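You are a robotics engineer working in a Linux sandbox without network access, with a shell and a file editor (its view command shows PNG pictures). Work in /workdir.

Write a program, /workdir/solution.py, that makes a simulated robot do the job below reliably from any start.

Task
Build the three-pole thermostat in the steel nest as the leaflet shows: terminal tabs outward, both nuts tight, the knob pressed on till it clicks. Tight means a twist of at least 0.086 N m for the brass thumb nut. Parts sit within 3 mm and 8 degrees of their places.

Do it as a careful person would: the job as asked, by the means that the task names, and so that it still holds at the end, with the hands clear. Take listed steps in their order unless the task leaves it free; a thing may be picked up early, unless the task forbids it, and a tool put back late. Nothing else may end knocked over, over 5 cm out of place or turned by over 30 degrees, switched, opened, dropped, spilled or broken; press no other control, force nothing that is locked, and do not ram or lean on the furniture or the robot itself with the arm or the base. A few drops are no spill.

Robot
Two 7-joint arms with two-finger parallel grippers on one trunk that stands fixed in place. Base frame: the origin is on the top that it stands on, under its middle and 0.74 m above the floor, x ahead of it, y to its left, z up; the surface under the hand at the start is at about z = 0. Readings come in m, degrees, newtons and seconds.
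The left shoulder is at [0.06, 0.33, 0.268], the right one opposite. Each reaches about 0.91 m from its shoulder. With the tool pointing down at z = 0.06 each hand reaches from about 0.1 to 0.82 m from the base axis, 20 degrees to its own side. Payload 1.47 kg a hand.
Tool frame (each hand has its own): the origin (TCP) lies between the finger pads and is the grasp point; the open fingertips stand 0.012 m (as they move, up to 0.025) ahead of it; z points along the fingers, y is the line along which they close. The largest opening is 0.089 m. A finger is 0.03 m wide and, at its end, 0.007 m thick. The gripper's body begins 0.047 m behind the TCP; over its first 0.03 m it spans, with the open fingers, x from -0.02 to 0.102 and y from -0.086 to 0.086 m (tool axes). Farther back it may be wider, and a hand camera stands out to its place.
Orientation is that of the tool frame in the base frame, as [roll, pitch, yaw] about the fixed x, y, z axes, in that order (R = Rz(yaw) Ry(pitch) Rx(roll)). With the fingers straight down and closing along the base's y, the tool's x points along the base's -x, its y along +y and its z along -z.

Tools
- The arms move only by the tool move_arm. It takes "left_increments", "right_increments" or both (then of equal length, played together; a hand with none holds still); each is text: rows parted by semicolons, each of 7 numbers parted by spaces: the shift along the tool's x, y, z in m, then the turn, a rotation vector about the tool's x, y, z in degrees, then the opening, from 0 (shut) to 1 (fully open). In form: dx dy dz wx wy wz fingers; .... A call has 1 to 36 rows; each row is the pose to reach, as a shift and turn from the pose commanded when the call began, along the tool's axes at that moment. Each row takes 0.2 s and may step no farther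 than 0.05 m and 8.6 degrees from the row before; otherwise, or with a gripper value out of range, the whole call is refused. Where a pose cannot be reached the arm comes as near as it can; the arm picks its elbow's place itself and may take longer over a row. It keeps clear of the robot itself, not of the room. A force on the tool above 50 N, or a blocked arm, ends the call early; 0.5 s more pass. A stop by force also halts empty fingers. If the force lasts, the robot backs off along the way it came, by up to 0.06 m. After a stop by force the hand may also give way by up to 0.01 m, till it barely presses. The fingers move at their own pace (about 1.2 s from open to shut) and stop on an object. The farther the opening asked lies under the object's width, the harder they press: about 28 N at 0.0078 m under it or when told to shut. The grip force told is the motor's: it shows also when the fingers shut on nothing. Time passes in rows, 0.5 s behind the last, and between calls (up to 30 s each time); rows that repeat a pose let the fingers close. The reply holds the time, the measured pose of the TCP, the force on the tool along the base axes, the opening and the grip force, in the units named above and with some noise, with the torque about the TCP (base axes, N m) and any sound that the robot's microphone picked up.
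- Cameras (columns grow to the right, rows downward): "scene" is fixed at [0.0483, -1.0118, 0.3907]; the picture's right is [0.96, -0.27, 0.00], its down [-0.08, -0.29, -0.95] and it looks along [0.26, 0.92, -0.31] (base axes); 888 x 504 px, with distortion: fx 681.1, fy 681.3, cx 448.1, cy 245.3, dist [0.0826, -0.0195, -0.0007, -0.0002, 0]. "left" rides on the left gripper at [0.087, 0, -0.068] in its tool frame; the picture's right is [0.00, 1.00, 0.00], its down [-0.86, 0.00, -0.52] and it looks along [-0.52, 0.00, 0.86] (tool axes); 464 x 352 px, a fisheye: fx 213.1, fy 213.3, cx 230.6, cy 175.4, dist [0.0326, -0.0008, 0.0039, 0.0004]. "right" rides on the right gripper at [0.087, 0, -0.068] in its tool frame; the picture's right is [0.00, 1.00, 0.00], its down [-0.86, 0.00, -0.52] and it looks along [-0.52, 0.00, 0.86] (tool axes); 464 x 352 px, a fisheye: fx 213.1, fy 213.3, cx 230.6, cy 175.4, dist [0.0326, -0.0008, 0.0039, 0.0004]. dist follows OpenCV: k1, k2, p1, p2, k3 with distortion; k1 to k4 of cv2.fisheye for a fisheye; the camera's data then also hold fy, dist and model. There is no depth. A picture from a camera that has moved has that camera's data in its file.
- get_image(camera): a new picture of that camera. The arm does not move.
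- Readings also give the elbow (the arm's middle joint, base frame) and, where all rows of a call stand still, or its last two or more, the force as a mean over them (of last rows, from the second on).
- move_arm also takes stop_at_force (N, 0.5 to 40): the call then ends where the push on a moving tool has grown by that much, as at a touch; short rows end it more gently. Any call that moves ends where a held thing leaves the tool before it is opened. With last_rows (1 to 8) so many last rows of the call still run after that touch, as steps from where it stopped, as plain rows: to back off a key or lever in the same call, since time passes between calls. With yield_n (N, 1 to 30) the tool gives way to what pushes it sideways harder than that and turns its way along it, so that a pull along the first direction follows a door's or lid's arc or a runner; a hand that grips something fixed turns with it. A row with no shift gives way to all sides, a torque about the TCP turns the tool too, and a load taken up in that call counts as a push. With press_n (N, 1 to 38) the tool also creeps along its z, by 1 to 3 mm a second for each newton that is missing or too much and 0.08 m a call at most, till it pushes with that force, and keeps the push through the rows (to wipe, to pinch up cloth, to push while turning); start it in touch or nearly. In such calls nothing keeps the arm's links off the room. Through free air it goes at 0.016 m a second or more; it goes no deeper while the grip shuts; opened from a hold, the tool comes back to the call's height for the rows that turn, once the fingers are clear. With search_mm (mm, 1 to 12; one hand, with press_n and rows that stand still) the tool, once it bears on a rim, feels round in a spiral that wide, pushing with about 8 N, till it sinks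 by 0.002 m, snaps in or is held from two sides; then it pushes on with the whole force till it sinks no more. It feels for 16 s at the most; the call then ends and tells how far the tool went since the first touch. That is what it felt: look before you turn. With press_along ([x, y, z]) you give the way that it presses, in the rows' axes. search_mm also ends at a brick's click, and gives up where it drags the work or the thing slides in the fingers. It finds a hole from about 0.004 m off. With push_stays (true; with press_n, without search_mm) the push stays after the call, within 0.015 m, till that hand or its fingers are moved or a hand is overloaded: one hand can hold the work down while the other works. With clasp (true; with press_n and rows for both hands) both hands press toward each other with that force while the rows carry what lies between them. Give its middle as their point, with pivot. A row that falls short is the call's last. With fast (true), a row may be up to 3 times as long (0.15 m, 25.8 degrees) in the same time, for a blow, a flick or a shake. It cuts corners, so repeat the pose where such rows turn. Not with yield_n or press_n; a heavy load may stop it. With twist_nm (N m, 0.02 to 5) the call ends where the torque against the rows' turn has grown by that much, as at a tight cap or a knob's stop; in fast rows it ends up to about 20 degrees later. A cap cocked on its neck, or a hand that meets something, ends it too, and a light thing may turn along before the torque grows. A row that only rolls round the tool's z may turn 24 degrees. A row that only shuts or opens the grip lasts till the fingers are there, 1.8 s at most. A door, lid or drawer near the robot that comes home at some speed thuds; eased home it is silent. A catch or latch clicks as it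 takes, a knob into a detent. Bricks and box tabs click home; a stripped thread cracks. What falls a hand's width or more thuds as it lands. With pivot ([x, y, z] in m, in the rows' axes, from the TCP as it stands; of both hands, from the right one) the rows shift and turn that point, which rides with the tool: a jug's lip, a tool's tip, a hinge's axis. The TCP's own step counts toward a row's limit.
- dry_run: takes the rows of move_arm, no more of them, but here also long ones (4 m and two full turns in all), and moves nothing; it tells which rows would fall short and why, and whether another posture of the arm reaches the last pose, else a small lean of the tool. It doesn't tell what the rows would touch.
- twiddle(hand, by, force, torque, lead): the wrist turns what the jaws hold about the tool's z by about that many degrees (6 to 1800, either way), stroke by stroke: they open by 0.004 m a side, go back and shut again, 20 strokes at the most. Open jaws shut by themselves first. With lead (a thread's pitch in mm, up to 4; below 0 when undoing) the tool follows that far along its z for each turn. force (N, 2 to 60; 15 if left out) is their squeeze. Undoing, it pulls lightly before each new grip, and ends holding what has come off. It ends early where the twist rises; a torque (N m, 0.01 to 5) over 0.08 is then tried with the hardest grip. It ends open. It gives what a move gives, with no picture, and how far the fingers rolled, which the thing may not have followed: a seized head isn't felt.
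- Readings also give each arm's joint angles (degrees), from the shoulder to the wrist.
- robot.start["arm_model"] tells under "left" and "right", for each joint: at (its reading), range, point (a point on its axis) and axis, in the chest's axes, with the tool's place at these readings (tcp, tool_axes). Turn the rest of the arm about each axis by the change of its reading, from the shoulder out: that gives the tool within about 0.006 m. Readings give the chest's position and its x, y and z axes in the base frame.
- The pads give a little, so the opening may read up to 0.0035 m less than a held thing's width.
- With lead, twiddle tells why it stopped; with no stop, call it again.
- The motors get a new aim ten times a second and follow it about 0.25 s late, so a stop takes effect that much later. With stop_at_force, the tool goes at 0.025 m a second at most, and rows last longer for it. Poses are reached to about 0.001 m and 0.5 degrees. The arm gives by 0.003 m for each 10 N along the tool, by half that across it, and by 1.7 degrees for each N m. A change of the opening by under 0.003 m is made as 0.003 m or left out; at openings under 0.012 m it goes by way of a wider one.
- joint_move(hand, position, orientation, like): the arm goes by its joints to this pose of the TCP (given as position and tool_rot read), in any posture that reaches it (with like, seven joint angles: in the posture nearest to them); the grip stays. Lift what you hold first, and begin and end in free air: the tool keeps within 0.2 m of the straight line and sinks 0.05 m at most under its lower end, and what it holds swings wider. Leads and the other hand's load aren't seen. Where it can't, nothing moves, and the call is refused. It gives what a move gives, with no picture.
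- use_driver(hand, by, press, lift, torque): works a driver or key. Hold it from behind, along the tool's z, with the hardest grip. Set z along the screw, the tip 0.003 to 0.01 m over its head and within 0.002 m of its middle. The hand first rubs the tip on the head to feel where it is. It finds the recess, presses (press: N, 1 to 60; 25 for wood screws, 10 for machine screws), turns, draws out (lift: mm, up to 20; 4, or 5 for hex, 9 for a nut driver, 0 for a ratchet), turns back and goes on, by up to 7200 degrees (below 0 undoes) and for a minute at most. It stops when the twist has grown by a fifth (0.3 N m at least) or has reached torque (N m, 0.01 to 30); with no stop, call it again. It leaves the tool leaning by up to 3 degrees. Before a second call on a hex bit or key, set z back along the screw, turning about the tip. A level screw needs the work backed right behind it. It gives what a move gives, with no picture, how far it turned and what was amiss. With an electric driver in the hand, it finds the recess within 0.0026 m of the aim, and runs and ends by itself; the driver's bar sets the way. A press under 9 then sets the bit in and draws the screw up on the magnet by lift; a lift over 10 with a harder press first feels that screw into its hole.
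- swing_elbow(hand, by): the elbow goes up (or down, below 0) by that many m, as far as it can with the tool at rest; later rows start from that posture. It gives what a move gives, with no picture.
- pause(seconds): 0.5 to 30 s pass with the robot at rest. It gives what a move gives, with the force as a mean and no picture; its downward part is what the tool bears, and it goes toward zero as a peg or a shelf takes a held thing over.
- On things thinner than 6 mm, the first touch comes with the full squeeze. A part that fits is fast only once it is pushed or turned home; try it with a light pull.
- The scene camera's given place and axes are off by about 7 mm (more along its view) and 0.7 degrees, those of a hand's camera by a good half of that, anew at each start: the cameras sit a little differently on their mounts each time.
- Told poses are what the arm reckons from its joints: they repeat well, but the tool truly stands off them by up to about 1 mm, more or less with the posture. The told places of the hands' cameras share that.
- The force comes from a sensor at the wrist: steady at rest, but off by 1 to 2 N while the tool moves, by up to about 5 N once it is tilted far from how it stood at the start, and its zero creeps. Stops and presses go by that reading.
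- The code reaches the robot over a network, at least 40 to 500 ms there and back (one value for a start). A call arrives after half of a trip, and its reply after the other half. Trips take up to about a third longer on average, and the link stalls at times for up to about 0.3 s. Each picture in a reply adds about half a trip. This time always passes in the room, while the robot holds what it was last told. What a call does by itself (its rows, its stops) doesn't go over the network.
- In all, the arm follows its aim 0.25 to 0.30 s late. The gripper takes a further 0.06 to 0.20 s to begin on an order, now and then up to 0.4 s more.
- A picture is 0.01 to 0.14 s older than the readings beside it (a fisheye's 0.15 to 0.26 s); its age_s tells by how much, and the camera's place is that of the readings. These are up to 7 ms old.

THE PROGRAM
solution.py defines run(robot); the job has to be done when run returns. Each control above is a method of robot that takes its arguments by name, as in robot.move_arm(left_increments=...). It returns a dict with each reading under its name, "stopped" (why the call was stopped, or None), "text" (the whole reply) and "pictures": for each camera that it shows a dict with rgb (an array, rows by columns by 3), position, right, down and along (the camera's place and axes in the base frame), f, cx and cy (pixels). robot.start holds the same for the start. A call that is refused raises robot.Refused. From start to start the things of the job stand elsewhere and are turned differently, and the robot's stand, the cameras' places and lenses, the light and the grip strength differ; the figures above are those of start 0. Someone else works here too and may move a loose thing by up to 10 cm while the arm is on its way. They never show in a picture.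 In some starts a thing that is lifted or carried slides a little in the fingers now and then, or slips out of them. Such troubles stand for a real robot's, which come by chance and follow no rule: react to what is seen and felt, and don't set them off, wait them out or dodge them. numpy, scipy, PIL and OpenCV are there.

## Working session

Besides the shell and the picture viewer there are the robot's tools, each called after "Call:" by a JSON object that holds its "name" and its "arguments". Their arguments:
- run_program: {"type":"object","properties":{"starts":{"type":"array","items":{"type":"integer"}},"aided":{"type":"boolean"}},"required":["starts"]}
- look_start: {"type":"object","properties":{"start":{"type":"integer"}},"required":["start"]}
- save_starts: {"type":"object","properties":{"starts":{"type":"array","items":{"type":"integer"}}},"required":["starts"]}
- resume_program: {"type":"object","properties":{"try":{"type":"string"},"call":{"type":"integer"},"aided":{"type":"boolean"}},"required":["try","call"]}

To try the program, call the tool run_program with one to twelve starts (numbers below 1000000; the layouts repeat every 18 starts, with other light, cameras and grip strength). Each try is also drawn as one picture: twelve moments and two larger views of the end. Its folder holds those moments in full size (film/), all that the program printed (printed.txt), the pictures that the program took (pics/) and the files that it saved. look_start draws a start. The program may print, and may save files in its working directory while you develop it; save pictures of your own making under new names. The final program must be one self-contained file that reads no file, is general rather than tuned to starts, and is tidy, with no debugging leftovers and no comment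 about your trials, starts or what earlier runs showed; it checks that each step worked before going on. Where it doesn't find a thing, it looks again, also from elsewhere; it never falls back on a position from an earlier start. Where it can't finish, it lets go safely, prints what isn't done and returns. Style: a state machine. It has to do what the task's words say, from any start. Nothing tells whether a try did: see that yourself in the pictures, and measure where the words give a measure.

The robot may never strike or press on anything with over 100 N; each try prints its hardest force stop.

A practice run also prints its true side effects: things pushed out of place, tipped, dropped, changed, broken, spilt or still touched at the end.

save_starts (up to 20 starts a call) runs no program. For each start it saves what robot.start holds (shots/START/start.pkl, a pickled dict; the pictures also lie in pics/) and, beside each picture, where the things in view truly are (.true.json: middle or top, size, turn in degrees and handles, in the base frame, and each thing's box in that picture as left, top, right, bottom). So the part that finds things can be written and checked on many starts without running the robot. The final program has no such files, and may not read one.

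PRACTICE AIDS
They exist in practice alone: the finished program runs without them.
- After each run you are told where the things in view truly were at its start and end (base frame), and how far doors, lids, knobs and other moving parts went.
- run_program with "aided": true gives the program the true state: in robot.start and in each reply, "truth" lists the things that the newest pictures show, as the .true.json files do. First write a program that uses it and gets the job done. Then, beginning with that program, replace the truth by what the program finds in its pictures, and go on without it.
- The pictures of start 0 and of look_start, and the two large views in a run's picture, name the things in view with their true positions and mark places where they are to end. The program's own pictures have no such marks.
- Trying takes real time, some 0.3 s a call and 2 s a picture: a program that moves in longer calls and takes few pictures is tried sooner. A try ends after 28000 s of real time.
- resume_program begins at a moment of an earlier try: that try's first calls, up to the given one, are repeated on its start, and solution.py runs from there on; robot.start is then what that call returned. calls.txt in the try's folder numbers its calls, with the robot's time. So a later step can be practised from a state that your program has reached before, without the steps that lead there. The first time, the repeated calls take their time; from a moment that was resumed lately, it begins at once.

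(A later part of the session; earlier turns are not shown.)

```bash
cd /workdir/dev; ls -la; wc -l *.py; cat kin.py devlog.py vis.py
```

```text
total 256
drwxr-xr-x 4 agent agent  4096 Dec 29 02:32 .
drwxr-xr-x 8 agent agent  4096 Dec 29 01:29 ..
-rw-r--r-- 1 agent agent  8298 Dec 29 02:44 arm.py
-rw-r--r-- 1 agent agent  1589 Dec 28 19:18 base.py
-rw-r--r-- 1 agent agent  2310 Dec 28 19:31 base2.py
-rw-r--r-- 1 agent agent 17566 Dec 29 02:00 bench.py
-rw-r--r-- 1 agent agent   849 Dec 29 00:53 build.py
-rw-r--r-- 1 agent agent  4859 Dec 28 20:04 cal0.pkl
-rw-r--r-- 1 agent agent  1193 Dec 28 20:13 dbg.py
-rw-r--r-- 1 agent agent  2648 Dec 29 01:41 devlog.py
-rw-r--r-- 1 agent agent  7503 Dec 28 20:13 exp1.py
-rw-r--r-- 1 agent agent  1113 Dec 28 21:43 exp2.py
-rw-r--r-- 1 agent agent  1407 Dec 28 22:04 exp3.py
-rw-r--r-- 1 agent agent  2472 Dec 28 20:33 exph.py
-rw-r--r-- 1 agent agent  1695 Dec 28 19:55 f1.py
-rw-r--r-- 1 agent agent  2022 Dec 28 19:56 f2.py
-rw-r--r-- 1 agent agent  2914 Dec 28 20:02 f3.py
-rw-r--r-- 1 agent agent  3751 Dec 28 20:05 f4.py
-rw-r--r-- 1 agent agent   992 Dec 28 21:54 f5.py
-rw-r--r-- 1 agent agent  3590 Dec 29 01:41 fake.py
-rw-r--r-- 1 agent agent 12044 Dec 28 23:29 find.py
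-rw-r--r-- 1 agent agent  4701 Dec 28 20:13 fitgeo.py
-rw-r--r-- 1 agent agent  5954 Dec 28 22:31 furn.pkl
-rw-r--r-- 1 agent agent  2013 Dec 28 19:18 geo.py
-rw-r--r-- 1 agent agent 17436 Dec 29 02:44 job.py
-rw-r--r-- 1 agent agent  5100 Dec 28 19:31 kin.py
-rw-r--r-- 1 agent agent   614 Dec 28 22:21 kinds.py
-rwxr-xr-x 1 agent agent   281 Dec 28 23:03 lg.sh
-rw-r--r-- 1 agent agent   706 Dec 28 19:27 mont.py
-rw-r--r-- 1 agent agent  2604 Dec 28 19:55 nest.pkl
-rw-r--r-- 1 agent agent  3038 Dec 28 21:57 nests.pkl
drwxr-xr-x 2 agent agent  4096 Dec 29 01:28 old
drwxr-xr-x 2 agent agent  4096 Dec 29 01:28 old2
-rw-r--r-- 1 agent agent  5376 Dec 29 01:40 parts.py
-rw-r--r-- 1 agent agent  7170 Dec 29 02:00 space.py
-rw-r--r-- 1 agent agent  2747 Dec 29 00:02 steps.py
-rw-r--r-- 1 agent agent  2453 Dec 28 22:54 tools.py
-rw-r--r-- 1 agent agent   731 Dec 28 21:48 truth.py
-rw-r--r-- 1 agent agent 14753 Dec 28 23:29 vis.py
-rw-r--r-- 1 agent agent  2021 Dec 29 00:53 xnut.py
-rw-r--r-- 1 agent agent  1591 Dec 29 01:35 xself.py
-rw-r--r-- 1 agent agent   247 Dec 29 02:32 xshort.py
   188 arm.py
    27 base.py
    40 base2.py
   297 bench.py
    19 build.py
    19 dbg.py
    31 devlog.py
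   120 exp1.py
    24 exp2.py
    23 exp3.py
    48 exph.py
    31 f1.py
    38 f2.py
    49 f3.py
    43 f4.py
    15 f5.py
    52 fake.py
   229 find.py
    81 fitgeo.py
    38 geo.py
   373 job.py
   135 kin.py
    13 kinds.py
    15 mont.py
   125 parts.py
   127 space.py
    51 steps.py
    46 tools.py
    15 truth.py
   296 vis.py
    39 xnut.py
    29 xself.py
     6 xshort.py
  2682 total
import numpy as np
from scipy.spatial.transform import Rotation

X, Y, Z = np.eye(3)


def unit(v):
    return v / (np.linalg.norm(v, axis=-1, keepdims=True) + 1e-12)


def dot(a, b):
    return np.sum(a * b, axis=-1)


def wrap(degrees, period=360.0):
    return (degrees + period / 2) % period - period / 2


def rot(axis, degrees):
    """Rotation matrices about one axis, for one angle or an array of them."""
    k = np.cross(np.eye(3), axis)
    a = np.radians(degrees)[..., None, None]
    return np.eye(3) + np.sin(a) * k + (1 - np.cos(a)) * (k @ k)


def angle_about(axis, start, end):
    return np.degrees(np.arctan2(dot(np.cross(start, end), axis), dot(start, end)))


def frame(position=(0, 0, 0), yaw=0.0, rotation=None):
    T = np.eye(4)
    T[:3, :3] = rot(Z, yaw) if rotation is None else rotation
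    T[:3, 3] = position
    return T


def inv(T):
    return frame(-T[:3, :3].T @ T[:3, 3], rotation=T[:3, :3].T)


def apply(T, points):
    return np.asarray(points, float) @ T[:3, :3].T + T[:3, 3]


def from_twist(v):
    return frame(v[:3], rotation=Rotation.from_rotvec(v[3:], degrees=True).as_matrix())


def to_twist(T):
    return np.r_[T[:3, 3], Rotation.from_matrix(T[:3, :3]).as_rotvec(degrees=True)]


def yaw_of(T):
    return np.degrees(np.arctan2(T[1, 0] - T[0, 1], T[0, 0] + T[1, 1]))


def tilt_of(T):
    return np.degrees(np.arccos(np.clip(T[2, 2], -1, 1)))


def raised(T, height):
    return frame((0, 0, height)) @ T


def pointing_down(position, yaw, lean=0.0):
    """Tool pose with the camera on the side 'yaw'; a lean swings the fingertips to that side."""
    return frame(position, rotation=rot(Z, yaw) @ rot(X, 180.0) @ rot(Y, lean))


class Chain:
    """Forward and inverse kinematics of one arm."""

    def __init__(self, model, chest):
        self.limits = np.array(model["range"], float)
        self.axes = np.array(model["axis"], float)
        self.points = np.array(model["point"], float) * 1000 + chest
        self.tool = frame(np.array(model["tcp"]) * 1000 + chest, rotation=np.array(model["tool_axes"]).T)
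        links = self.links(-np.array(model["at"], float))
        self.axes = np.round([T[:3, :3] @ a for T, a in zip(links, self.axes)])
        self.points = np.array([apply(T, p) for T, p in zip(links, self.points)])
        self.tool = links[6] @ self.tool
        self.tool[:3, :3] = np.round(self.tool[:3, :3])
        self.shoulder = self.points[0]

    def links(self, q):
        """The motion of each link for joint angles q (one set or many)."""
        q = np.asarray(q, float)
        T, result = np.eye(4), []
        for j in range(7):
            step = np.zeros(q.shape[:-1] + (4, 4))
            step[..., :3, :3] = rot(self.axes[j], q[..., j])
            step[..., :3, 3] = self.points[j] - step[..., :3, :3] @ self.points[j]
            step[..., 3, 3] = 1
            T = T @ step
            result.append(T)
        return result

    def forward(self, q):
        return self.links(q)[6] @ self.tool

    def postures(self, T, rolls):
        """All joint sets that reach T with the last joint at one of the given angles."""
        a, S, E, W, F = self.axes, self.shoulder, self.points[3], self.points[4], self.points[6]
        G = T @ inv(self.tool)
        back = rot(a[6], -rolls)
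        R6 = G[:3, :3] @ back
        reach = apply(G, F + back @ (W - F)) - S
        u, v = S - E, W - E
        cos_bend = (u @ u + v @ v - dot(reach, reach)) / (2 * np.linalg.norm(u) * np.linalg.norm(v))
        bend = np.degrees(np.arccos(np.clip(cos_bend, -1, 1)))
        folded = angle_about(a[3], u, v)
        q4 = np.sign(angle_about(a[3], u, rot(a[3], 90.0) @ v)) * bend - folded
        q4 = wrap(q4 - 90) + 90
        R4 = rot(a[3], q4)
        e1 = unit(R4 @ v - u)
        e3 = np.cross(e1, a[3])
        forearm, pitch_axis, g1 = R4 @ a[4], R6 @ a[5], unit(reach)
        across = pitch_axis - dot(pitch_axis, g1)[:, None] * g1
        cos_swivel = -dot(forearm, e1) * dot(g1, pitch_axis) / (dot(forearm, e3) * np.linalg.norm(across, axis=1) + 1e-9)
        valid = (abs(cos_bend) < 1) & (abs(cos_swivel) < 1)
        sin_swivel = np.sqrt(np.clip(1 - cos_swivel ** 2, 0, 1))
        found = []
        for side in (1, -1):
            g3 = cos_swivel[:, None] * unit(across) + side * sin_swivel[:, None] * np.cross(g1, unit(across))
            Rs = np.stack([g1, np.cross(g3, g1), g3], -1) @ np.stack([e1, np.cross(e3, e1), e3], -2)
            M = np.swapaxes(Rs @ R4, 1, 2) @ R6
            q5 = angle_about(a[4], a[5], M @ a[5])
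            q6 = -angle_about(a[5], a[4], a[4] @ M)
            for flip in (1, -1):
                q1 = np.degrees(np.arctan2(flip * Rs[:, 1, 2], flip * Rs[:, 0, 2])) * a[0, 2]
                q2 = flip * np.degrees(np.arccos(np.clip(Rs[:, 2, 2], -1, 1))) * a[1, 1]
                q3 = np.degrees(np.arctan2(flip * Rs[:, 2, 1], -flip * Rs[:, 2, 0])) * a[2, 2]
                found.append(np.stack([q1, q2, q3, q4, q5, q6, rolls], -1)[valid])
        q = np.concatenate(found)
        return q[np.all((q > self.limits[:, 0] + 3) & (q < self.limits[:, 1] - 3), axis=1)]
from kin import *
import pickle, time, builtins
import cv2
np.set_printoptions(precision=2,suppress=True,linewidth=220,legacy='1.25')
DEV=dict(count=0,calls=0,time=0.0,file=None,t0=time.time(),state='',job=None,save=True)
def log(*a):
    if DEV['file'] is None: return
    print('%4d %6.1f'%(DEV['calls'],DEV['time']),*['%.2f'%x if isinstance(x,float) else x for x in a],file=DEV['file'],flush=True)
def log_call(link,control,args):
    r=link.latest; DEV['calls']+=1; DEV['time']=r['time']
    h=args.get('hand') or ('left' if 'left_increments' in args else 'right')
    extra=[l[:150] if DEV['calls']>60 else l for l in r['text'].split('\n') if l and not l.startswith(('left_','right_','chest','time','truth','left joints','right joints','stops so far'))]
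    opt={k:v for k,v in args.items() if not k.endswith('increments') and k not in('hand','position','orientation','like')}
    if control=='move_arm' and DEV.get('q') is not None and DEV['q'][0]==h and abs(np.array(r[h+'_joint angles'])-DEV['q'][1]).max()>25: log('      q',np.round(r[h+'_joint angles']))
    DEV['q']=h,np.array(r[h+'_joint angles'])
    if extra or opt: log('      ~',control,opt,'z %.1f'%(r[h+'_position'][2]*1000),'F',r[h+'_wrist_force'],'w %.1f'%(r[h+'_gripper_width']*1000),extra)
def pack(things): return [(t.kind.name,t.pose,t.score,t.pixel) for t in things]
def keep(view,arm,truth):
    DEV['count']+=1; DEV['calls']+=1
    if DEV['file'] is None or not DEV['save']: return
    b=DEV['job'].bench
    d=dict(view.__dict__); d['rgb']=cv2.imencode('.png',view.rgb.astype(np.uint8))[1]; d['hand']=[tuple(s) for s in view.hand]
    d.update(truth=truth,arm=arm.name,width=arm.width,load=pack([arm.load] if arm.load else []),assembly=pack(b.assembly),loose=pack(b.loose),
             furniture=[tuple(s) for s in b.furniture],other=[tuple(s) for s in b.other(arm).solids(b.other(arm).joints)])
    name='%03d_%s'%(DEV['count'],DEV['state']); pickle.dump(d,open(name+'.pkl','wb')); log('      picture',name,'wall %.0f cpu %.0f'%(time.time()-DEV['t0'],time.process_time()))
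    for t in truth or []:
        k=t['name'].split()[-1]; old=DEV.setdefault('first',{})
        if arm.load and k==arm.load.kind.name:
            P=view.tool@arm.load.pose; c=apply(P,(arm.load.kind.cloud.max(0)+arm.load.kind.cloud.min(0))/2); d=np.array(t['centre'])*1000-c
            if np.linalg.norm(d)<15: log('true load off',d@view.tool[:3,:3],'yaw',wrap(t['yaw']-yaw_of(P),arm.load.kind.period or 1e-6),'h',1000*(t['foot_top_z'][1]-t['foot_top_z'][0]))
def show(things): return ' '.join('%s(%.0f,%.0f,%.0f|%.2f)'%(t.kind.name[:4],*t.place[:2],yaw_of(t.pose),t.score) for t in things)
from kin import *
import cv2
from collections import namedtuple

# Each material against the bench mat: log lightness, log red/green, log blue/green, then the spread of each.
TINTS = {
    "mat": (-0.05, 0.00, 0.00, 0.35, 0.05, 0.07), "blue": (0.05, -0.15, 0.88, 0.40, 0.15, 0.15),
    "yellow": (0.15, 0.48, -1.10, 0.30, 0.05, 0.35), "steel": (0.90, 0.21, 0.22, 0.30, 0.05, 0.07),
    "ceramic": (0.85, 0.28, 0.12, 0.25, 0.035, 0.04), "silver": (1.00, 0.26, 0.15, 0.30, 0.08, 0.11),
    "brass": (0.35, 0.41, -0.45, 0.45, 0.08, 0.28), "copper": (0.05, 0.68, -0.22, 0.45, 0.16, 0.20),
    "brown": (-0.25, 0.70, -0.25, 0.40, 0.12, 0.35), "black": (-0.80, 0.21, 0.18, 0.45, 0.08, 0.09),
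    "finger": (-0.80, 0.21, 0.18, 0.45, 0.08, 0.09), "hole": (-0.60, 0.28, 0.00, 0.60, 0.14, 0.30),
    "paper": (1.05, 0.26, 0.15, 0.30, 0.05, 0.07), "unknown": (0.0, 0.0, 0.0, 9.0, 9.0, 9.0),
}
MATERIALS = list(TINTS)
MAT, UNKNOWN = MATERIALS.index("mat"), MATERIALS.index("unknown")
TINT_MEAN, TINT_SPREAD = np.hsplit(np.array(list(TINTS.values()), np.float32), 2)
TO_TINT = np.array([[1 / 3, 1 / 3, 1 / 3], [1, -1, 0], [0, -1, 1]], np.float32)
PALETTE = np.exp(TINT_MEAN @ np.linalg.inv(TO_TINT).T) * (66, 78, 57)

Solid = namedtuple("Solid", "shape pose half material fillet")


def box(material, x, y, z, fillet=0.0):
    """A box from its three (low, high) ranges."""
    ranges = np.array([x, y, z], float)
    return Solid("box", frame(ranges.mean(1)), abs(ranges[:, 1] - ranges[:, 0]) / 2, MATERIALS.index(material), fillet)


def rod(material, diameter, start, end, fillet=0.0):
    start, end = np.array(start, float), np.array(end, float)
    turn = Rotation.align_vectors([unit(end - start)], [Z])[0].as_matrix()
    half = np.array([diameter, diameter, np.linalg.norm(end - start)]) / 2
    return Solid("rod", frame((start + end) / 2, rotation=turn), half, MATERIALS.index(material), fillet)


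def disc(material, diameter, z, x=0.0, y=0.0, fillet=0.0):
    half = np.array([diameter, diameter, z[1] - z[0]]) / 2
    return Solid("rod", frame((x, y, (z[0] + z[1]) / 2)), half, MATERIALS.index(material), fillet)


def ring(material, diameter, wire, centre):
    half = np.array([diameter + wire, diameter + wire, wire]) / 2
    return Solid("ring", frame(centre), half, MATERIALS.index(material), wire / 2)


def span(width, middle=0.0):
    return middle - width / 2, middle + width / 2


def placed(solids, T):
    return [s._replace(pose=T @ s.pose) for s in solids]


def surface(solids, spacing):
    """Points all over the solids."""
    clouds = [np.zeros((0, 3))]
    for solid in solids:
        h = solid.half
        ticks = [np.linspace(-1, 1, 2 + int(2 * size / spacing)) for size in h]
        grid = np.stack(np.meshgrid(*ticks), -1).reshape(-1, 3)
        if solid.shape == "ring":
            grid = grid[abs(grid[:, :2]).max(1) == 1]
        grid = grid[abs(grid).max(1) == 1]
        if solid.shape != "box":
            grid[:, :2] /= np.maximum(np.hypot(grid[:, 0], grid[:, 1]), 1)[:, None]
        clouds.append(apply(solid.pose, grid * h))
    return np.concatenate(clouds)


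def lowest(solids):
    return min(s.pose[2, 3] - abs(s.pose[2, :3]) @ s.half for s in solids)


def gaps(solids, points, most):
    """How far each point lies from the nearest of the solids (below zero inside), up to a most."""
    result = np.full(len(points), float(most))
    for solid in solids:
        R, h = solid.pose[:3, :3], solid.half
        offsets = points - solid.pose[:3, 3]
        near = np.flatnonzero(np.all(abs(offsets) < abs(R) @ h + most, axis=1))
        q = abs(offsets[near] @ R)
        q = q - h if solid.shape == "box" else np.stack([np.hypot(q[:, 0], q[:, 1]) - h[0], q[:, 2] - h[2]], -1)
        result[near] = np.minimum(result[near], np.linalg.norm(np.maximum(q, 0), axis=1) + np.minimum(q.max(1), 0))
    return result


def distance_to(solid, eye, rays):
    """How far each ray from the eye goes to the solid; infinite where it misses."""
    R, h = solid.pose[:3, :3], solid.half
    o, d = (eye - solid.pose[:3, 3]) @ R, rays @ R + 1e-12
    if solid.shape == "ring":
        far = -o[2] / d[:, 2]
        radial = unit((o + far[:, None] * d) * (1, 1, 0))
        normal = unit(np.cross(np.cross(Z, radial), d))
        miss = abs(dot(radial * (h[0] - h[2]) - o, normal))
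        return np.where((miss < h[2]) & (far > 0), far - h[2], np.inf)
    a, b = (-h - o) / d, (h - o) / d
    near, far = np.minimum(a, b), np.maximum(a, b)
    if solid.shape == "rod":
        flat = dot(d[:, :2], d[:, :2])
        middle = -(d[:, :2] @ o[:2]) / flat
        square = middle ** 2 - (o[:2] @ o[:2] - h[0] ** 2) / flat
        root = np.where(square > 0, np.sqrt(abs(square)), -np.inf)
        near[:, 0], far[:, 0] = middle - root, middle + root
    near, far = near.max(1), far.min(1)
    return np.where((near < far) & (near > 0), near, np.inf)


def cast(solids, eye, rays):
    """Distance, material and solid number of what each ray meets first (the bench top if nothing else)."""
    depth = np.where(rays[:, 2] < -1e-3, (-3.0 - eye[2]) / np.minimum(rays[:, 2], -1e-3), 1e5)
    material = np.where(depth < 1500, MAT, UNKNOWN)
    number = np.full(len(rays), -1)
    for i, solid in enumerate(solids):
        to_middle = solid.pose[:3, 3] - eye
        chosen = np.flatnonzero((rays @ to_middle) ** 2 > to_middle @ to_middle - solid.half @ solid.half)
        if len(chosen):
            d = distance_to(solid, eye, rays[chosen])
            nearer = d < depth[chosen]
            chosen = chosen[nearer]
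            depth[chosen], material[chosen], number[chosen] = d[nearer], solid.material, i
    return depth, material, number


def silhouette(solid, eye, spacing):
    """Points of the solid's outline as seen from the eye, and their outward normals."""
    R = solid.pose[:3, :3]
    o, h = (eye - solid.pose[:3, 3]) @ R, np.maximum(solid.half - solid.fillet, 0)

    def along(half):
        n = max(1, int(round(2 * half / spacing)))
        return ((np.arange(n) + 0.5) / n * 2 - 1)[:, None] * half

    pieces = []
    if solid.shape == "box":
        for k in range(3):
            i, j, e = (k + 1) % 3, (k + 2) % 3, np.eye(3)
            for si in (1, -1):
                for sj in (1, -1):
                    if (si * o[i] > h[i]) != (sj * o[j] > h[j]) and h[k] > 0.3:
                        points = si * h[i] * e[i] + sj * h[j] * e[j] + along(h[k]) * e[k]
                        pieces.append((points, e[k], si * e[i] + sj * e[j]))
    else:
        angles = along(np.pi * h[0])[:, 0] / h[0]
        radial = np.stack([np.cos(angles), np.sin(angles), 0 * angles], -1)
        for side in (1, -1):
            if solid.shape == "ring":
                tangents = np.cross(Z, radial)
                pieces.append((radial * h[0], tangents, side * np.cross(tangents, radial * h[0] - o)))
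                continue
            rim = radial[(side * o[2] > h[2]) != (radial @ o > h[0])]
            pieces.append((rim * h[0] + side * h[2] * Z, np.cross(Z, rim), rim + side * Z))
            if np.hypot(o[0], o[1]) > 1.2 * h[0] and h[2] > 0.3:
                angle = np.arctan2(o[1], o[0]) + side * np.arccos(h[0] / np.hypot(o[0], o[1]))
                out = np.array([np.cos(angle), np.sin(angle), 0])
                pieces.append((out * h[0] + along(h[2]) * Z, Z, out))
    points, normals = [np.zeros((0, 3))], [np.zeros((0, 3))]
    for p, tangent, outward in pieces:
        n = unit(np.cross(tangent, p - o))
        n *= np.sign(dot(n, outward))[:, None]
        points.append(p + solid.fillet * n)
        normals.append(n)
    return apply(solid.pose, np.concatenate(points)), np.concatenate(normals) @ R.T


class View:
    """A picture of a hand's fisheye camera, with the camera's pose and the hand's own solids."""

    def __init__(self, picture, tool, mount, hand):
        self.rgb = np.asarray(picture["rgb"], np.float32)
        self.focal = np.array([picture["f"], picture["fy"]], float)
        self.centre = np.array([picture["cx"], picture["cy"]], float)
        self.dist = np.array(picture["dist"], float)
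        self.tool, self.pose, self.hand = tool, tool @ mount, placed(hand, tool)

    @property
    def eye(self):
        return self.pose[:3, 3]

    def bent(self, angle):
        t, d = angle ** 2, self.dist
        return angle * (1 + t * (d[0] + t * (d[1] + t * (d[2] + t * d[3]))))

    def project(self, points):
        """Pixels of the points, and which of them lie in the picture."""
        q = (points - self.eye) @ self.pose[:3, :3]
        radius = np.hypot(q[..., 0], q[..., 1]) + 1e-9
        angle = np.arctan2(radius, q[..., 2])
        scale = self.bent(np.minimum(angle, 1.5)) / radius
        u, v = (q[..., k] * scale * self.focal[k] + self.centre[k] for k in (0, 1))
        height, width = self.rgb.shape[:2]
        return np.stack([u, v], -1), (u > 1) & (u < width - 2) & (v > 1) & (v < height - 2) & (angle < 1.05)

    def rays(self, stride):
        """The direction of every so many pixels."""
        v, u = np.mgrid[:self.rgb.shape[0]:stride, :self.rgb.shape[1]:stride]
        plane = (np.stack([u, v], -1) + (stride - 1) / 2 - self.centre) / self.focal
        angles = np.linspace(0, 1.5, 60)
        angle = np.interp(np.linalg.norm(plane, axis=-1), self.bent(angles), angles)[..., None]
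        return np.concatenate([unit(plane) * np.sin(angle), np.cos(angle)], -1) @ self.pose[:3, :3].T

    def sample(self, points):
        """Colours at a two-dimensional array of points."""
        return cv2.remap(self.rgb, self.project(points)[0].astype(np.float32), None, cv2.INTER_LINEAR)


Edges = namedtuple("Edges", "point normal pixel step solid")


def visible_edges(view, solids, others=(), spacing=2.0):
    """Outline points of the solids that the view shows between two unlike materials."""
    eye, scene = view.eye, list(solids) + list(others) + view.hand
    pixel = np.linalg.norm(solids[0].pose[:3, 3] - eye) / view.focal[0]
    pieces = [silhouette(s, eye, spacing * pixel) for s in solids]
    point, normal = (np.concatenate([p[k] for p in pieces]) for k in (0, 1))
    number = np.concatenate([np.full(len(p[0]), i) for i, p in enumerate(pieces)])
    own = np.array([s.material for s in solids])[number]
    slack = np.array([0.42 * s.fillet * (s.shape != "ring") for s in solids])[number]
    size = np.linalg.norm(point - eye, axis=1) / view.focal[0]
    offsets = np.stack([-1.5 * size, -0.4 * size, 0.4 * size + slack, 2.0 * size + slack])
    probes = point + offsets[..., None] * normal
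    depth, material, _ = (a.reshape(4, -1) for a in cast(scene, eye, unit(probes - eye).reshape(-1, 3)))
    reach = size * view.focal[0]
    keep = (material[0] == own) & (material[1] == own) & (material[2] == material[3]) & (material[2] != own)
    keep &= (depth[2] > reach - 2.5 - 3 * size) & (depth[1] < reach + 6) & (material[2] != UNKNOWN) & (own != UNKNOWN)
    keep &= view.project(probes[3])[1] & view.project(probes[0])[1]
    step = PALETTE[material[2]] - PALETTE[own]
    keep &= np.linalg.norm(step, axis=1) > 20
    return Edges(point[keep], normal[keep], size[keep], step[keep], number[keep])


def measure(view, edges, reach):
    """For each edge point: how many pixels outward the picture has that edge, and how clearly."""
    if not len(edges.point):
        return np.zeros(0), np.zeros(0)
    offsets = np.arange(-reach - 3, reach + 3.1, 0.5)
    line = edges.point[:, None] + offsets[:, None] * (edges.normal * edges.pixel[:, None])[:, None]
    sideways = (np.cross(edges.normal, unit(edges.point - view.eye)) * edges.pixel[:, None])[:, None]
    profile = sum(view.sample(line + k * sideways) for k in (-1, 0, 1)) / 3
    x = np.arange(-4, 5) * 0.5
    kernel = x * np.exp(-x ** 2 / (2 * 0.7 ** 2))
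    kernel = (kernel / (kernel @ x))[None].astype(np.float32)
    slope = cv2.filter2D(profile, -1, kernel)[:, 5:-5]
    sharp = np.linalg.norm(cv2.filter2D((profile / 255) ** 1.6, -1, kernel)[:, 5:-5], axis=-1)
    offsets, level = offsets[5:-5], profile[:, 5:-5].mean(-1)
    strength = np.linalg.norm(slope, axis=-1)
    agreement = dot(unit(stretch_hue(slope)), unit(stretch_hue(edges.step))[:, None])
    clarity = strength / (8 + 0.08 * level) * np.clip(0.6 + 0.8 * agreement, 0, 1)
    score = np.sqrt(clarity) * np.exp(-0.5 * (offsets / (0.8 * reach)) ** 2)
    peak = (strength[:, 1:-1] >= strength[:, :-2]) & (strength[:, 1:-1] > strength[:, 2:])
    rows, best = np.arange(len(score)), 1 + np.argmax(score[:, 1:-1] * peak, axis=1)
    weight = np.clip(clarity[rows, best] - 0.2, 0, 1) * peak[rows, best - 1]
    near = np.clip(best[:, None] + np.arange(-1, 2), 1, len(offsets) - 2)
    best = near[rows, np.argmax(sharp[rows[:, None], near], axis=1)]
    left, middle, right = (sharp[rows, best + k] for k in (-1, 0, 1))
    shift = np.clip(0.5 * (left - right) / np.minimum(left - 2 * middle + right, -1e-9), -1, 1)
    return offsets[best] + 0.5 * shift, weight


def stretch_hue(colours):
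    return 3 * colours - 2 * colours.mean(-1, keepdims=True)


Fit = namedtuple("Fit", "pose quality count")


def leverage(edges, about):
    """How many pixels each edge point moves for a twist (mm, degrees) in the frame 'about'."""
    normal, arm = edges.normal @ about[:3, :3], apply(inv(about), edges.point)
    return np.hstack([normal, np.radians(np.cross(arm, normal))]) / edges.pixel[:, None]


def robust_step(lever, offset, weight, slack, so_far, scale):
    """The step that best explains the offsets, held toward the start by the slack of each unknown."""
    stiffness, step = 1 / np.square(slack), np.zeros(len(slack))
    for _ in range(8):
        w = weight / (1 + ((offset - lever @ step) / scale) ** 2) / 0.5
        step = np.linalg.solve(lever.T @ (lever * w[:, None]) + np.diag(stiffness),
                               lever.T @ (w * offset) - stiffness * so_far)
    return step


def fit(views, solids, pose, slack, others=(), about=None, reaches=(9, 6, 4, 3, 2, 2)):
    """Move a model, by a twist in the frame 'about', till its outline lies on the pictures' edges."""
    about = frame(pose[:3, 3]) if about is None else about
    local, twist = inv(about) @ pose, np.zeros(6)
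    for reach in reaches:
        moved = about @ from_twist(twist)
        edges = [visible_edges(view, placed(solids, moved @ local), others) for view in views]
        offset, weight = np.hstack([measure(view, e, reach) for view, e in zip(views, edges)])
        lever = np.vstack([leverage(e, moved) for e in edges])
        step = robust_step(lever, offset, weight, slack, twist, 0.25 * reach)
        twist += step
    matched = (weight > 0.1) & (abs(offset - lever @ step) < 1.0)
    return Fit(about @ from_twist(twist) @ local, matched.sum() / max(len(matched), 1), matched.sum())
```

```bash
cd /workdir/dev; cat parts.py find.py kinds.py
```

```text
from vis import *
from itertools import product

SIDES = (1, -1)
NEST_TOP, BODY_TOP, POCKET_FLOOR, PILLAR_TOP, STUD_TOP = 12.0, 15.0, 8.0, 62.0, 72.0
PITCH, PILLAR_X, TRAY_FLOOR = 19.0, 35.0, 4.0


def hole(diameter, z, x=0.0):
    return disc("hole", diameter, (z, z + 0.02), x)


def nest_model():
    solids = [box("steel", span(128), span(89.1), (10, 12), 0.9), box("unknown", span(127.9), span(89), (0, 11))]
    for x, y in product(SIDES, SIDES):
        solids += [box("black", (27.5 * x, 47.5 * x), (27.4 * y, 33.5 * y), (12, 19.1), 1.45),
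                   box("black", (41.4 * x, 47.5 * x), (13.5 * y, 33.5 * y), (12, 19.1), 1.45),
                   disc("black", 7, (12, 13), 57 * x, 37 * y)]
    return solids


def tray_model(material, length, width):
    x, y = length / 2, width / 2
    return [box(material, span(length - 2), span(width - 2), (0, TRAY_FLOOR)),
            *(box(material, span(length), (s * y, s * (y - 8)), (0, 14), 1.9) for s in SIDES),
            *(box(material, (s * x, s * (x - 8)), span(width), (0, 14), 1.9) for s in SIDES)]


def body_model():
    solids = [box("ceramic", span(82), span(54), (14.9, 15)), box("unknown", span(81.9), span(53.9), (0, 14.9))]
    for x in (-PITCH, 0, PITCH):
        solids += [box("hole", span(10.6, x), span(10.6, PITCH * y), (15, 15.02)) for y in SIDES]
        solids += [box("hole", span(12.6, x), span(14.6), (15, 15.02))]
    for x in (-PILLAR_X, PILLAR_X):
        solids += [disc("steel", 8.5, (15, 60.8), x), disc("steel", 5, (60.8, STUD_TOP), x, fillet=0.8)]
    return solids


def terminal_model():
    return [box("brass", span(9.4), span(9.4), (0, 17.8), 1.2), box("brass", span(6.1), (-14.9, -4), (7.8, 8.6)),
            disc("silver", 4.4, (17.5, 18.2))]


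def bridge_model():
    return [box("brown", span(12), span(14), (0, 30.8), 1.3), box("copper", span(7.9), span(45.8), (19.5, 20.5)),
            *(disc("silver", 4.6, (20.5, 21), y=PITCH * y) for y in SIDES)]


def yoke_model():
    return [box("steel", span(86), span(24), (0, 8.8), 0.3), hole(17, 8.8), *(hole(9.8, 8.8, 35 * x) for x in SIDES)]


def capsule_model():
    return [disc("steel", 32.1, (4, 13.3), fillet=0.5), disc("brass", 8, (13.3, 16.3), fillet=0.5),
            disc("unknown", 15, (0, 4)), ring("copper", 93.8, 2.6, (0, 0, 7.2)),
            rod("copper", 4.6, (-25.3, 50.6, 8), (25, 50.6, 8), 0.5), rod("copper", 1.8, (0.7, 16, 6), (3, 45, 6))]


def bracket_model():
    return [box("steel", span(86), span(39.6), (6, 8), 0.3), disc("brass", 12.8, (8, 14)),
            disc("brass", 6.1, (14, 31.5), fillet=0.5), *(hole(5.9, 8, 35 * x) for x in SIDES),
            *(box("unknown", span(85.8), (18 * y, 19.7 * y), (0, 6)) for y in SIDES)]


def nut_model():
    return [disc("brass", 15.3, (0, 9.8), fillet=0.3), hole(5.7, 9.8)]


def knob_model():
    return [disc("black", 40.3, (0, 2.5), fillet=0.3), disc("black", 28.2, (2.5, 18.3), fillet=1.4),
            disc("steel", 20.1, (17.5, 19))]


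def fingertip(opening):
    """How far the fingertips stand ahead of the TCP."""
    return np.sqrt(55 ** 2 - (opening / 2 - 9) ** 2) - 30.04


def finger_model(opening):
    end, solids = fingertip(opening) - 2.0, []
    for s in SIDES:
        y = opening / 2
        solids += [box("finger", span(28.2), (s * y, s * (y + 3)), (end - 37, end + 0.76), 0.2),
                   box("finger", span(33), (s * (y + 1.54), s * (y + 7.14)), (end - 38, end), 0.5),
                   box("finger", span(17.6), (s * (y + 4), s * (y + 14)), (end - 40, end - 9.6), 0.5)]
    return solids


def knuckle_model(opening):
    inner, end = opening / 2 - (5 if opening > 60 else 0), fingertip(opening) - 33
    return [box("unknown", (-40, 38), span(150), (-150, -47)),
            *(box("unknown", span(34), (s * inner, s * (opening / 2 + 45)), (-60, end)) for s in SIDES)]


def hand_volume(opening):
    """The room that the gripper and its camera take up, in the tool's frame."""
    end, y, reach = fingertip(opening) - 1, opening / 2, max(opening / 2 + 42, 58)
    layers = ((16.5, 7.2, 0), (8.8, 14, 8.6), (12, 24, 22), (17.5, reach - y, 33))
    fingers = [box("finger", span(2 * x), (s * y, s * (y + thick)), (-48, end - back))
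               for x, thick, back in layers for s in SIDES]
    return fingers + [box("finger", span(40), span(2 * reach), (-77, -47)), box("finger", (20, 104), span(36), (-125, -47)),
                      box("finger", span(80), span(124), (-150, -77)), disc("finger", 96, (-250, -150))]


def mast_model():
    """The camera mast between the arms."""
    return [disc("unknown", 96, (0, 50)), box("unknown", (-110, 58), span(64), (60, 115)),
            rod("unknown", 46, (0, 0, 100), (-130, 0, 800))]


def column_model(x, y, z):
    """The column under a shoulder."""
    return [disc("unknown", 130, (0, 12), x, y), disc("unknown", 108, (12, 170), x, y),
            disc("unknown", 160, (170, z + 60), x, y)]


def leaflet_model():
    """The leaning leaflet and its foot; the origin is the middle of its lower edge."""
    sheet = placed([box("paper", span(420), (0, 300), (-4, 0))], frame(rotation=rot(X, 55.0)))
    return sheet + [box("unknown", span(420), (3, 190), (0, 4)), box("unknown", span(200), (150, 175), (0, 230))]


def board_model():
    """The board behind the leaflet, in the nest's frame."""
    return [box("unknown", span(1400), (430, 445), (0, 440))]
from parts import *
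from dataclasses import dataclass
from functools import cached_property
from scipy import ndimage

FLOOR = -1
SURE = 0.62


class Probes:
    """Groups of points, each with the material that a picture should show there and a weight."""

    def __init__(self, groups):
        points, materials, weights = zip(*groups)
        self.groups, self.points = groups, np.concatenate(points)
        self.sizes = np.array([len(p) for p in points])
        self.starts = np.cumsum(self.sizes) - self.sizes
        self.material = np.repeat(materials, self.sizes)
        self.weights = np.array(weights) / sum(weights)

    def fewer(self, stride):
        return Probes([(points[::stride], material, weight) for points, material, weight in self.groups])

    def score(self, likeness, seen):
        """From 0 to 1, how well all groups are borne out; what is out of sight counts as doubtful."""
        share = np.add.reduceat(np.where(seen, likeness, 0.35), self.starts, axis=-1) / self.sizes
        return np.exp(np.log(0.06 + 0.94 * share) @ self.weights)


def thinned(points, count):
    return points[np.random.default_rng(0).permutation(len(points))[:count]]


def probes_from_above(solids):
    """Probes on the faces that the solids turn upward, the largest first, and on the floor all round them."""
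    radius = np.linalg.norm(surface(solids, 5)[:, :2], axis=1).max() + 10
    ticks, cell = np.linspace(-radius, radius, 120, retstep=True)
    grid = np.stack([*np.meshgrid(ticks, ticks), np.full((120, 120), 10.0)], -1)
    eye = np.array([0, 0, 4000.0])
    rays = unit(grid - eye).reshape(-1, 3)
    depth, _, number = cast(solids, eye, rays)
    points, number = (eye + depth[:, None] * rays).reshape(grid.shape), number.reshape(120, 120)
    faces = []
    for i, solid in enumerate(solids):
        inset = ndimage.distance_transform_edt(number == i) * cell
        area = np.sum(number == i) * cell ** 2
        if solid.material != UNKNOWN and area > 35:
            face = points[inset > min(2.0, 0.45 * inset.max())]
            faces.append((thinned(face, int(np.clip(0.8 * area ** 0.5, 4, 30))), solid.material, area ** 0.4))
    away, (rows, columns) = ndimage.distance_transform_edt(number < 0, return_indices=True)
    points[..., 2] = points[rows, columns, 2]
    halo = points[(away * cell > 4.5) & (away * cell < 8.5)]
    sectors = np.array_split(halo[np.argsort(np.arctan2(halo[:, 1], halo[:, 0]))], 6)
    weight = sum(face[2] for face in faces) / 7
    return Probes(sorted(faces, key=lambda face: -face[2]) + [(thinned(s, 8), FLOOR, weight) for s in sectors])


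class Kind:
    """One sort of thing. It looks the same when turned by 'period' degrees (0: by any angle)."""

    def __init__(self, name, solids, period, count=1, home="mat"):
        self.name, self.solids, self.period, self.count = name, solids, period, count
        self.home = MATERIALS.index(home)
        self.cloud = surface(solids, 4.0)
        self.radius = np.linalg.norm(self.cloud[:, :2], axis=1).max()
        self.height = self.cloud[:, 2].max()

    @cached_property
    def probes(self):
        return probes_from_above(self.solids)


@dataclass(eq=False)
class Thing:
    """A thing at its place; 'score' tells how surely it was seen there and 'pixel' how finely."""
    kind: Kind
    pose: np.ndarray
    score: float = 1.0
    pixel: float = 9.0

    @property
    def place(self):
        return self.pose[:3, 3]

    @property
    def solids(self):
        return placed(self.kind.solids, self.pose)

    @property
    def cloud(self):
        return apply(self.pose, self.kind.cloud)


def solids_of(things):
    return [solid for thing in things for solid in thing.solids]


def floor_under(places, trays):
    """The height and material of what bears a thing at each place."""
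    height, material = np.zeros(places.shape[:-1]), np.full(places.shape[:-1], MAT)
    for tray in trays:
        bottom = tray.kind.solids[0]
        inside = np.all(abs(apply(inv(tray.pose), places)[..., :2]) < bottom.half[:2], axis=-1)
        height[inside], material[inside] = TRAY_FLOOR, bottom.material
    return height, material


class Scan:
    """A view told apart into materials, less the pixels that known solids cover."""

    def __init__(self, view, known):
        self.view, self.rays = view, view.rays(2)
        self.free = np.ones(view.rgb.shape[:2], bool)
        self.cover(view.hand + known)
        colours = view.rgb[::2, ::2][(self.rays[..., 2] < -0.6) & self.free[::2, ::2]]
        green = colours[colours[:, 1] > 1.08 * colours[:, [0, 2]].max(1)]
        mat = np.median(green, axis=0) if len(green) > 200 else PALETTE[MAT] - 6
        tint = np.log((cv2.GaussianBlur(view.rgb, (0, 0), 0.6) + 6) / (mat + 6)).astype(np.float32) @ TO_TINT.T
        misfit = np.stack([np.sum(((tint - m) / s) ** 2, -1) for m, s in zip(TINT_MEAN, TINT_SPREAD)])
        misfit[UNKNOWN] = 14
        likeness = np.exp(-0.25 * (misfit - misfit.min(0)))
        self.likeness = np.array([(layer + cv2.dilate(layer, np.ones((3, 3)))) / 2 for layer in likeness])

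    def cover(self, solids):
        hit = cast(solids, self.view.eye, self.rays.reshape(-1, 3))[2].reshape(self.rays.shape[:2]) >= 0
        self.free &= cv2.resize(hit.astype(np.uint8), self.free.shape[::-1], interpolation=cv2.INTER_NEAREST) == 0

    def read(self, points, material):
        """How much the points look like their materials, and which of them are seen at all."""
        pixels, inside = self.view.project(points)
        u, v = (np.where(inside, pixels[..., k] + 0.5, 0).astype(int) for k in (0, 1))
        return self.likeness[material, v, u], inside & self.free[v, u]

    def shows(self, points, reach):
        """Which of the points lie in plain view, steeply below the camera and within the reach."""
        offsets = points - self.view.eye
        distance = np.linalg.norm(offsets, axis=-1)
        return self.read(points, MAT)[1] & (distance < reach) & (offsets[..., 2] < -0.55 * distance)

    def scores(self, probes, places, yaw, floors):
        """How well the probes are borne out at each of the places."""
        points, halo = places[:, None] + probes.points @ rot(Z, yaw).T, probes.material == FLOOR
        likeness, seen = self.read(points, np.where(halo, floors[:, None], probes.material))
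        points[..., 2] = places[:, 2:]
        low, low_seen = self.read(points[:, halo], floors[:, None])
        likeness[:, halo] = np.maximum(likeness[:, halo] * seen[:, halo], low * low_seen)
        seen[:, halo] &= low_seen
        return probes.score(likeness, seen)

    def colour(self, thing, trays):
        """How well the colours bear out a thing; one away from where its kind is kept counts less."""
        floors = floor_under(thing.place[None], trays)[1]
        score = self.scores(thing.kind.probes, thing.place[None], yaw_of(thing.pose), floors)[0]
        return score * (1 if floors[0] == thing.kind.home else 0.85)

    def candidates(self, kind, trays, reach):
        """Poses where the colours suit the kind, the likeliest first."""
        (face, material, _), eye = kind.probes.groups[0], self.view.eye
        step, radius = np.clip(kind.radius / 10, 1.8, 6), min(reach, 1.5 * eye[2])
        ticks = np.arange(-radius, radius, step)
        grid = np.stack([*np.meshgrid(ticks + eye[0], ticks + eye[1]), np.zeros((len(ticks),) * 2)], -1)
        grid[..., 2], floors = floor_under(grid, trays)
        likeness, seen = self.read(grid + Z * face[0, 2], material)
        size = 2 * int(np.linalg.norm(face[:, :2], axis=1).min() / step) + 1
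        chosen = cv2.dilate((seen & (likeness > 0.5)).astype(np.uint8), np.ones((size, size))) > 0
        chosen[chosen] = self.shows(grid[chosen] + Z * face[0, 2], reach)
        places, floors = grid[chosen], floors[chosen]
        yaws = np.arange(0, max(kind.period, 1), 10 if kind.radius > 30 else 15, dtype=float)
        for probes, stride, most in ((kind.probes.fewer(3), 2, 120 * kind.count), (kind.probes, 1, None)):
            if not len(places):
                return []
            scores = np.array([self.scores(probes, places, yaw, floors) for yaw in yaws[::stride]])
            order = np.argsort(-scores.max(0))[:most]
            places, floors, scores = places[order], floors[order], scores[:, order]
        best, found = scores.max(0), []
        while best.max() > 0.45 and len(found) < kind.count + 2:
            i = np.argmax(best)
            found.append(frame(places[i], yaws[np.argmax(scores[:, i])]))
            best[np.linalg.norm(places - places[i], axis=1) < 0.8 * kind.radius + 6] = 0
        return found

    def matched(self, kind, poses, trays):
        """Of the poses, each shifted sideways as suits it best, the one that explains most of the picture."""
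        eye, centre = self.view.eye, apply(poses[0], kind.cloud).mean(0)
        cell = max(0.6 * np.linalg.norm(centre - eye) / self.view.focal[0], kind.radius / 30)
        size, play = int((1.3 * kind.radius + 0.8 * kind.height) / cell), int(8 / cell) + 1
        ticks = np.arange(-size - play, size + play + 1) * cell
        grid = centre + np.stack([*np.meshgrid(ticks, ticks), np.zeros((len(ticks),) * 2)], -1)
        floor, seen = self.read(grid, floor_under(centre[None], trays)[1][0])
        gains = {s.material: (self.read(grid, s.material)[0] - floor) * seen for s in kind.solids}
        rays, options = unit(grid[play:-play, play:-play] - eye), []
        for pose in poses:
            solids = placed(kind.solids, pose)
            depth, material, number = (a.reshape(rays.shape[:2]) for a in cast(solids, eye, rays.reshape(-1, 3)))
            tops = np.array([s.pose[2, 3] + abs(s.pose[2, :3]) @ s.half for s in solids] + [np.inf])
            upward = eye[2] + depth * rays[..., 2] > tops[number] - 0.5
            layers = [(gain, upward & (material == key)) for key, gain in gains.items()]
            layers.append(((0.6 - 0.9 * floor) * seen, (number >= 0) & ~upward))
            total = sum(cv2.matchTemplate(gain.astype(np.float32), mask.astype(np.float32), cv2.TM_CCORR)
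                        for gain, mask in layers)
            row, column = np.unravel_index(np.argmax(total), total.shape)
            options.append((total.max(), frame(np.array([column - play, row - play, 0]) * cell) @ pose))
        return max(options, key=lambda option: option[0])[1]

    def examine(self, kind, pose, trays):
        """The thing of this kind that best fits the picture near the pose, scored by its colours and outline."""
        pixel = np.linalg.norm(pose[:3, 3] - self.view.eye) / self.view.focal[0]
        wide = np.clip(kind.radius / 8 / pixel, 3, 10)
        if kind.radius < 30:
            pose = self.matched(kind, [pose @ frame(yaw=yaw) for yaw in range(0, kind.period or 1, 10)], trays)
        found = fit([self.view], kind.solids, pose, (3, 3, 0.01, 0.01, 0.01, 6 if kind.period else 0.01),
                    solids_of(trays), reaches=(round(wide), round(0.6 * wide + 1), 3, 2))
        thing = Thing(kind, found.pose, pixel=pixel)
        thing.score = self.colour(thing, trays) ** 0.65 * found.quality ** 0.35
        thing.info = round(self.colour(thing, trays), 2), round(found.quality, 2), int(found.count)  #dev
        return thing

    def things(self, kinds, trays, reach):
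        """The things of these kinds that the view shows; the surest claims its pixels first."""
        found, accepted = [], []
        for kind in kinds:
            found += [self.examine(kind, pose, trays) for pose in self.candidates(kind, trays, reach)]
        self.rejected = found  #dev
        colours = [self.colour(thing, trays) for thing in found]
        for thing, colour in sorted(zip(found, colours), key=lambda pair: -pair[0].score * pair[0].kind.radius ** 0.08):
            if thing.score > SURE and self.colour(thing, trays) > 0.8 * colour:
                accepted.append(thing)
                self.cover(thing.solids[1:] if thing.kind.name.endswith("tray") else thing.solids)
        return accepted
from find import *

NEST = Kind("nest", nest_model(), 180)
TRAYS = Kind("blue tray", tray_model("blue", 168, 134), 180), Kind("yellow tray", tray_model("yellow", 168, 114), 180)
BODY = Kind("body", body_model(), 180)
TERMINAL = Kind("terminal", terminal_model(), 360, 6, "blue")
BRIDGE = Kind("bridge", bridge_model(), 180, 3, "yellow")
YOKE = Kind("yoke", yoke_model(), 180)
CAPSULE = Kind("capsule", capsule_model(), 360)
BRACKET = Kind("bracket", bracket_model(), 180)
NUT = Kind("nut", nut_model(), 0, 2)
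KNOB = Kind("knob", knob_model(), 0)
PARTS = (BODY, TERMINAL, BRIDGE, YOKE, CAPSULE, BRACKET, NUT, KNOB)
```

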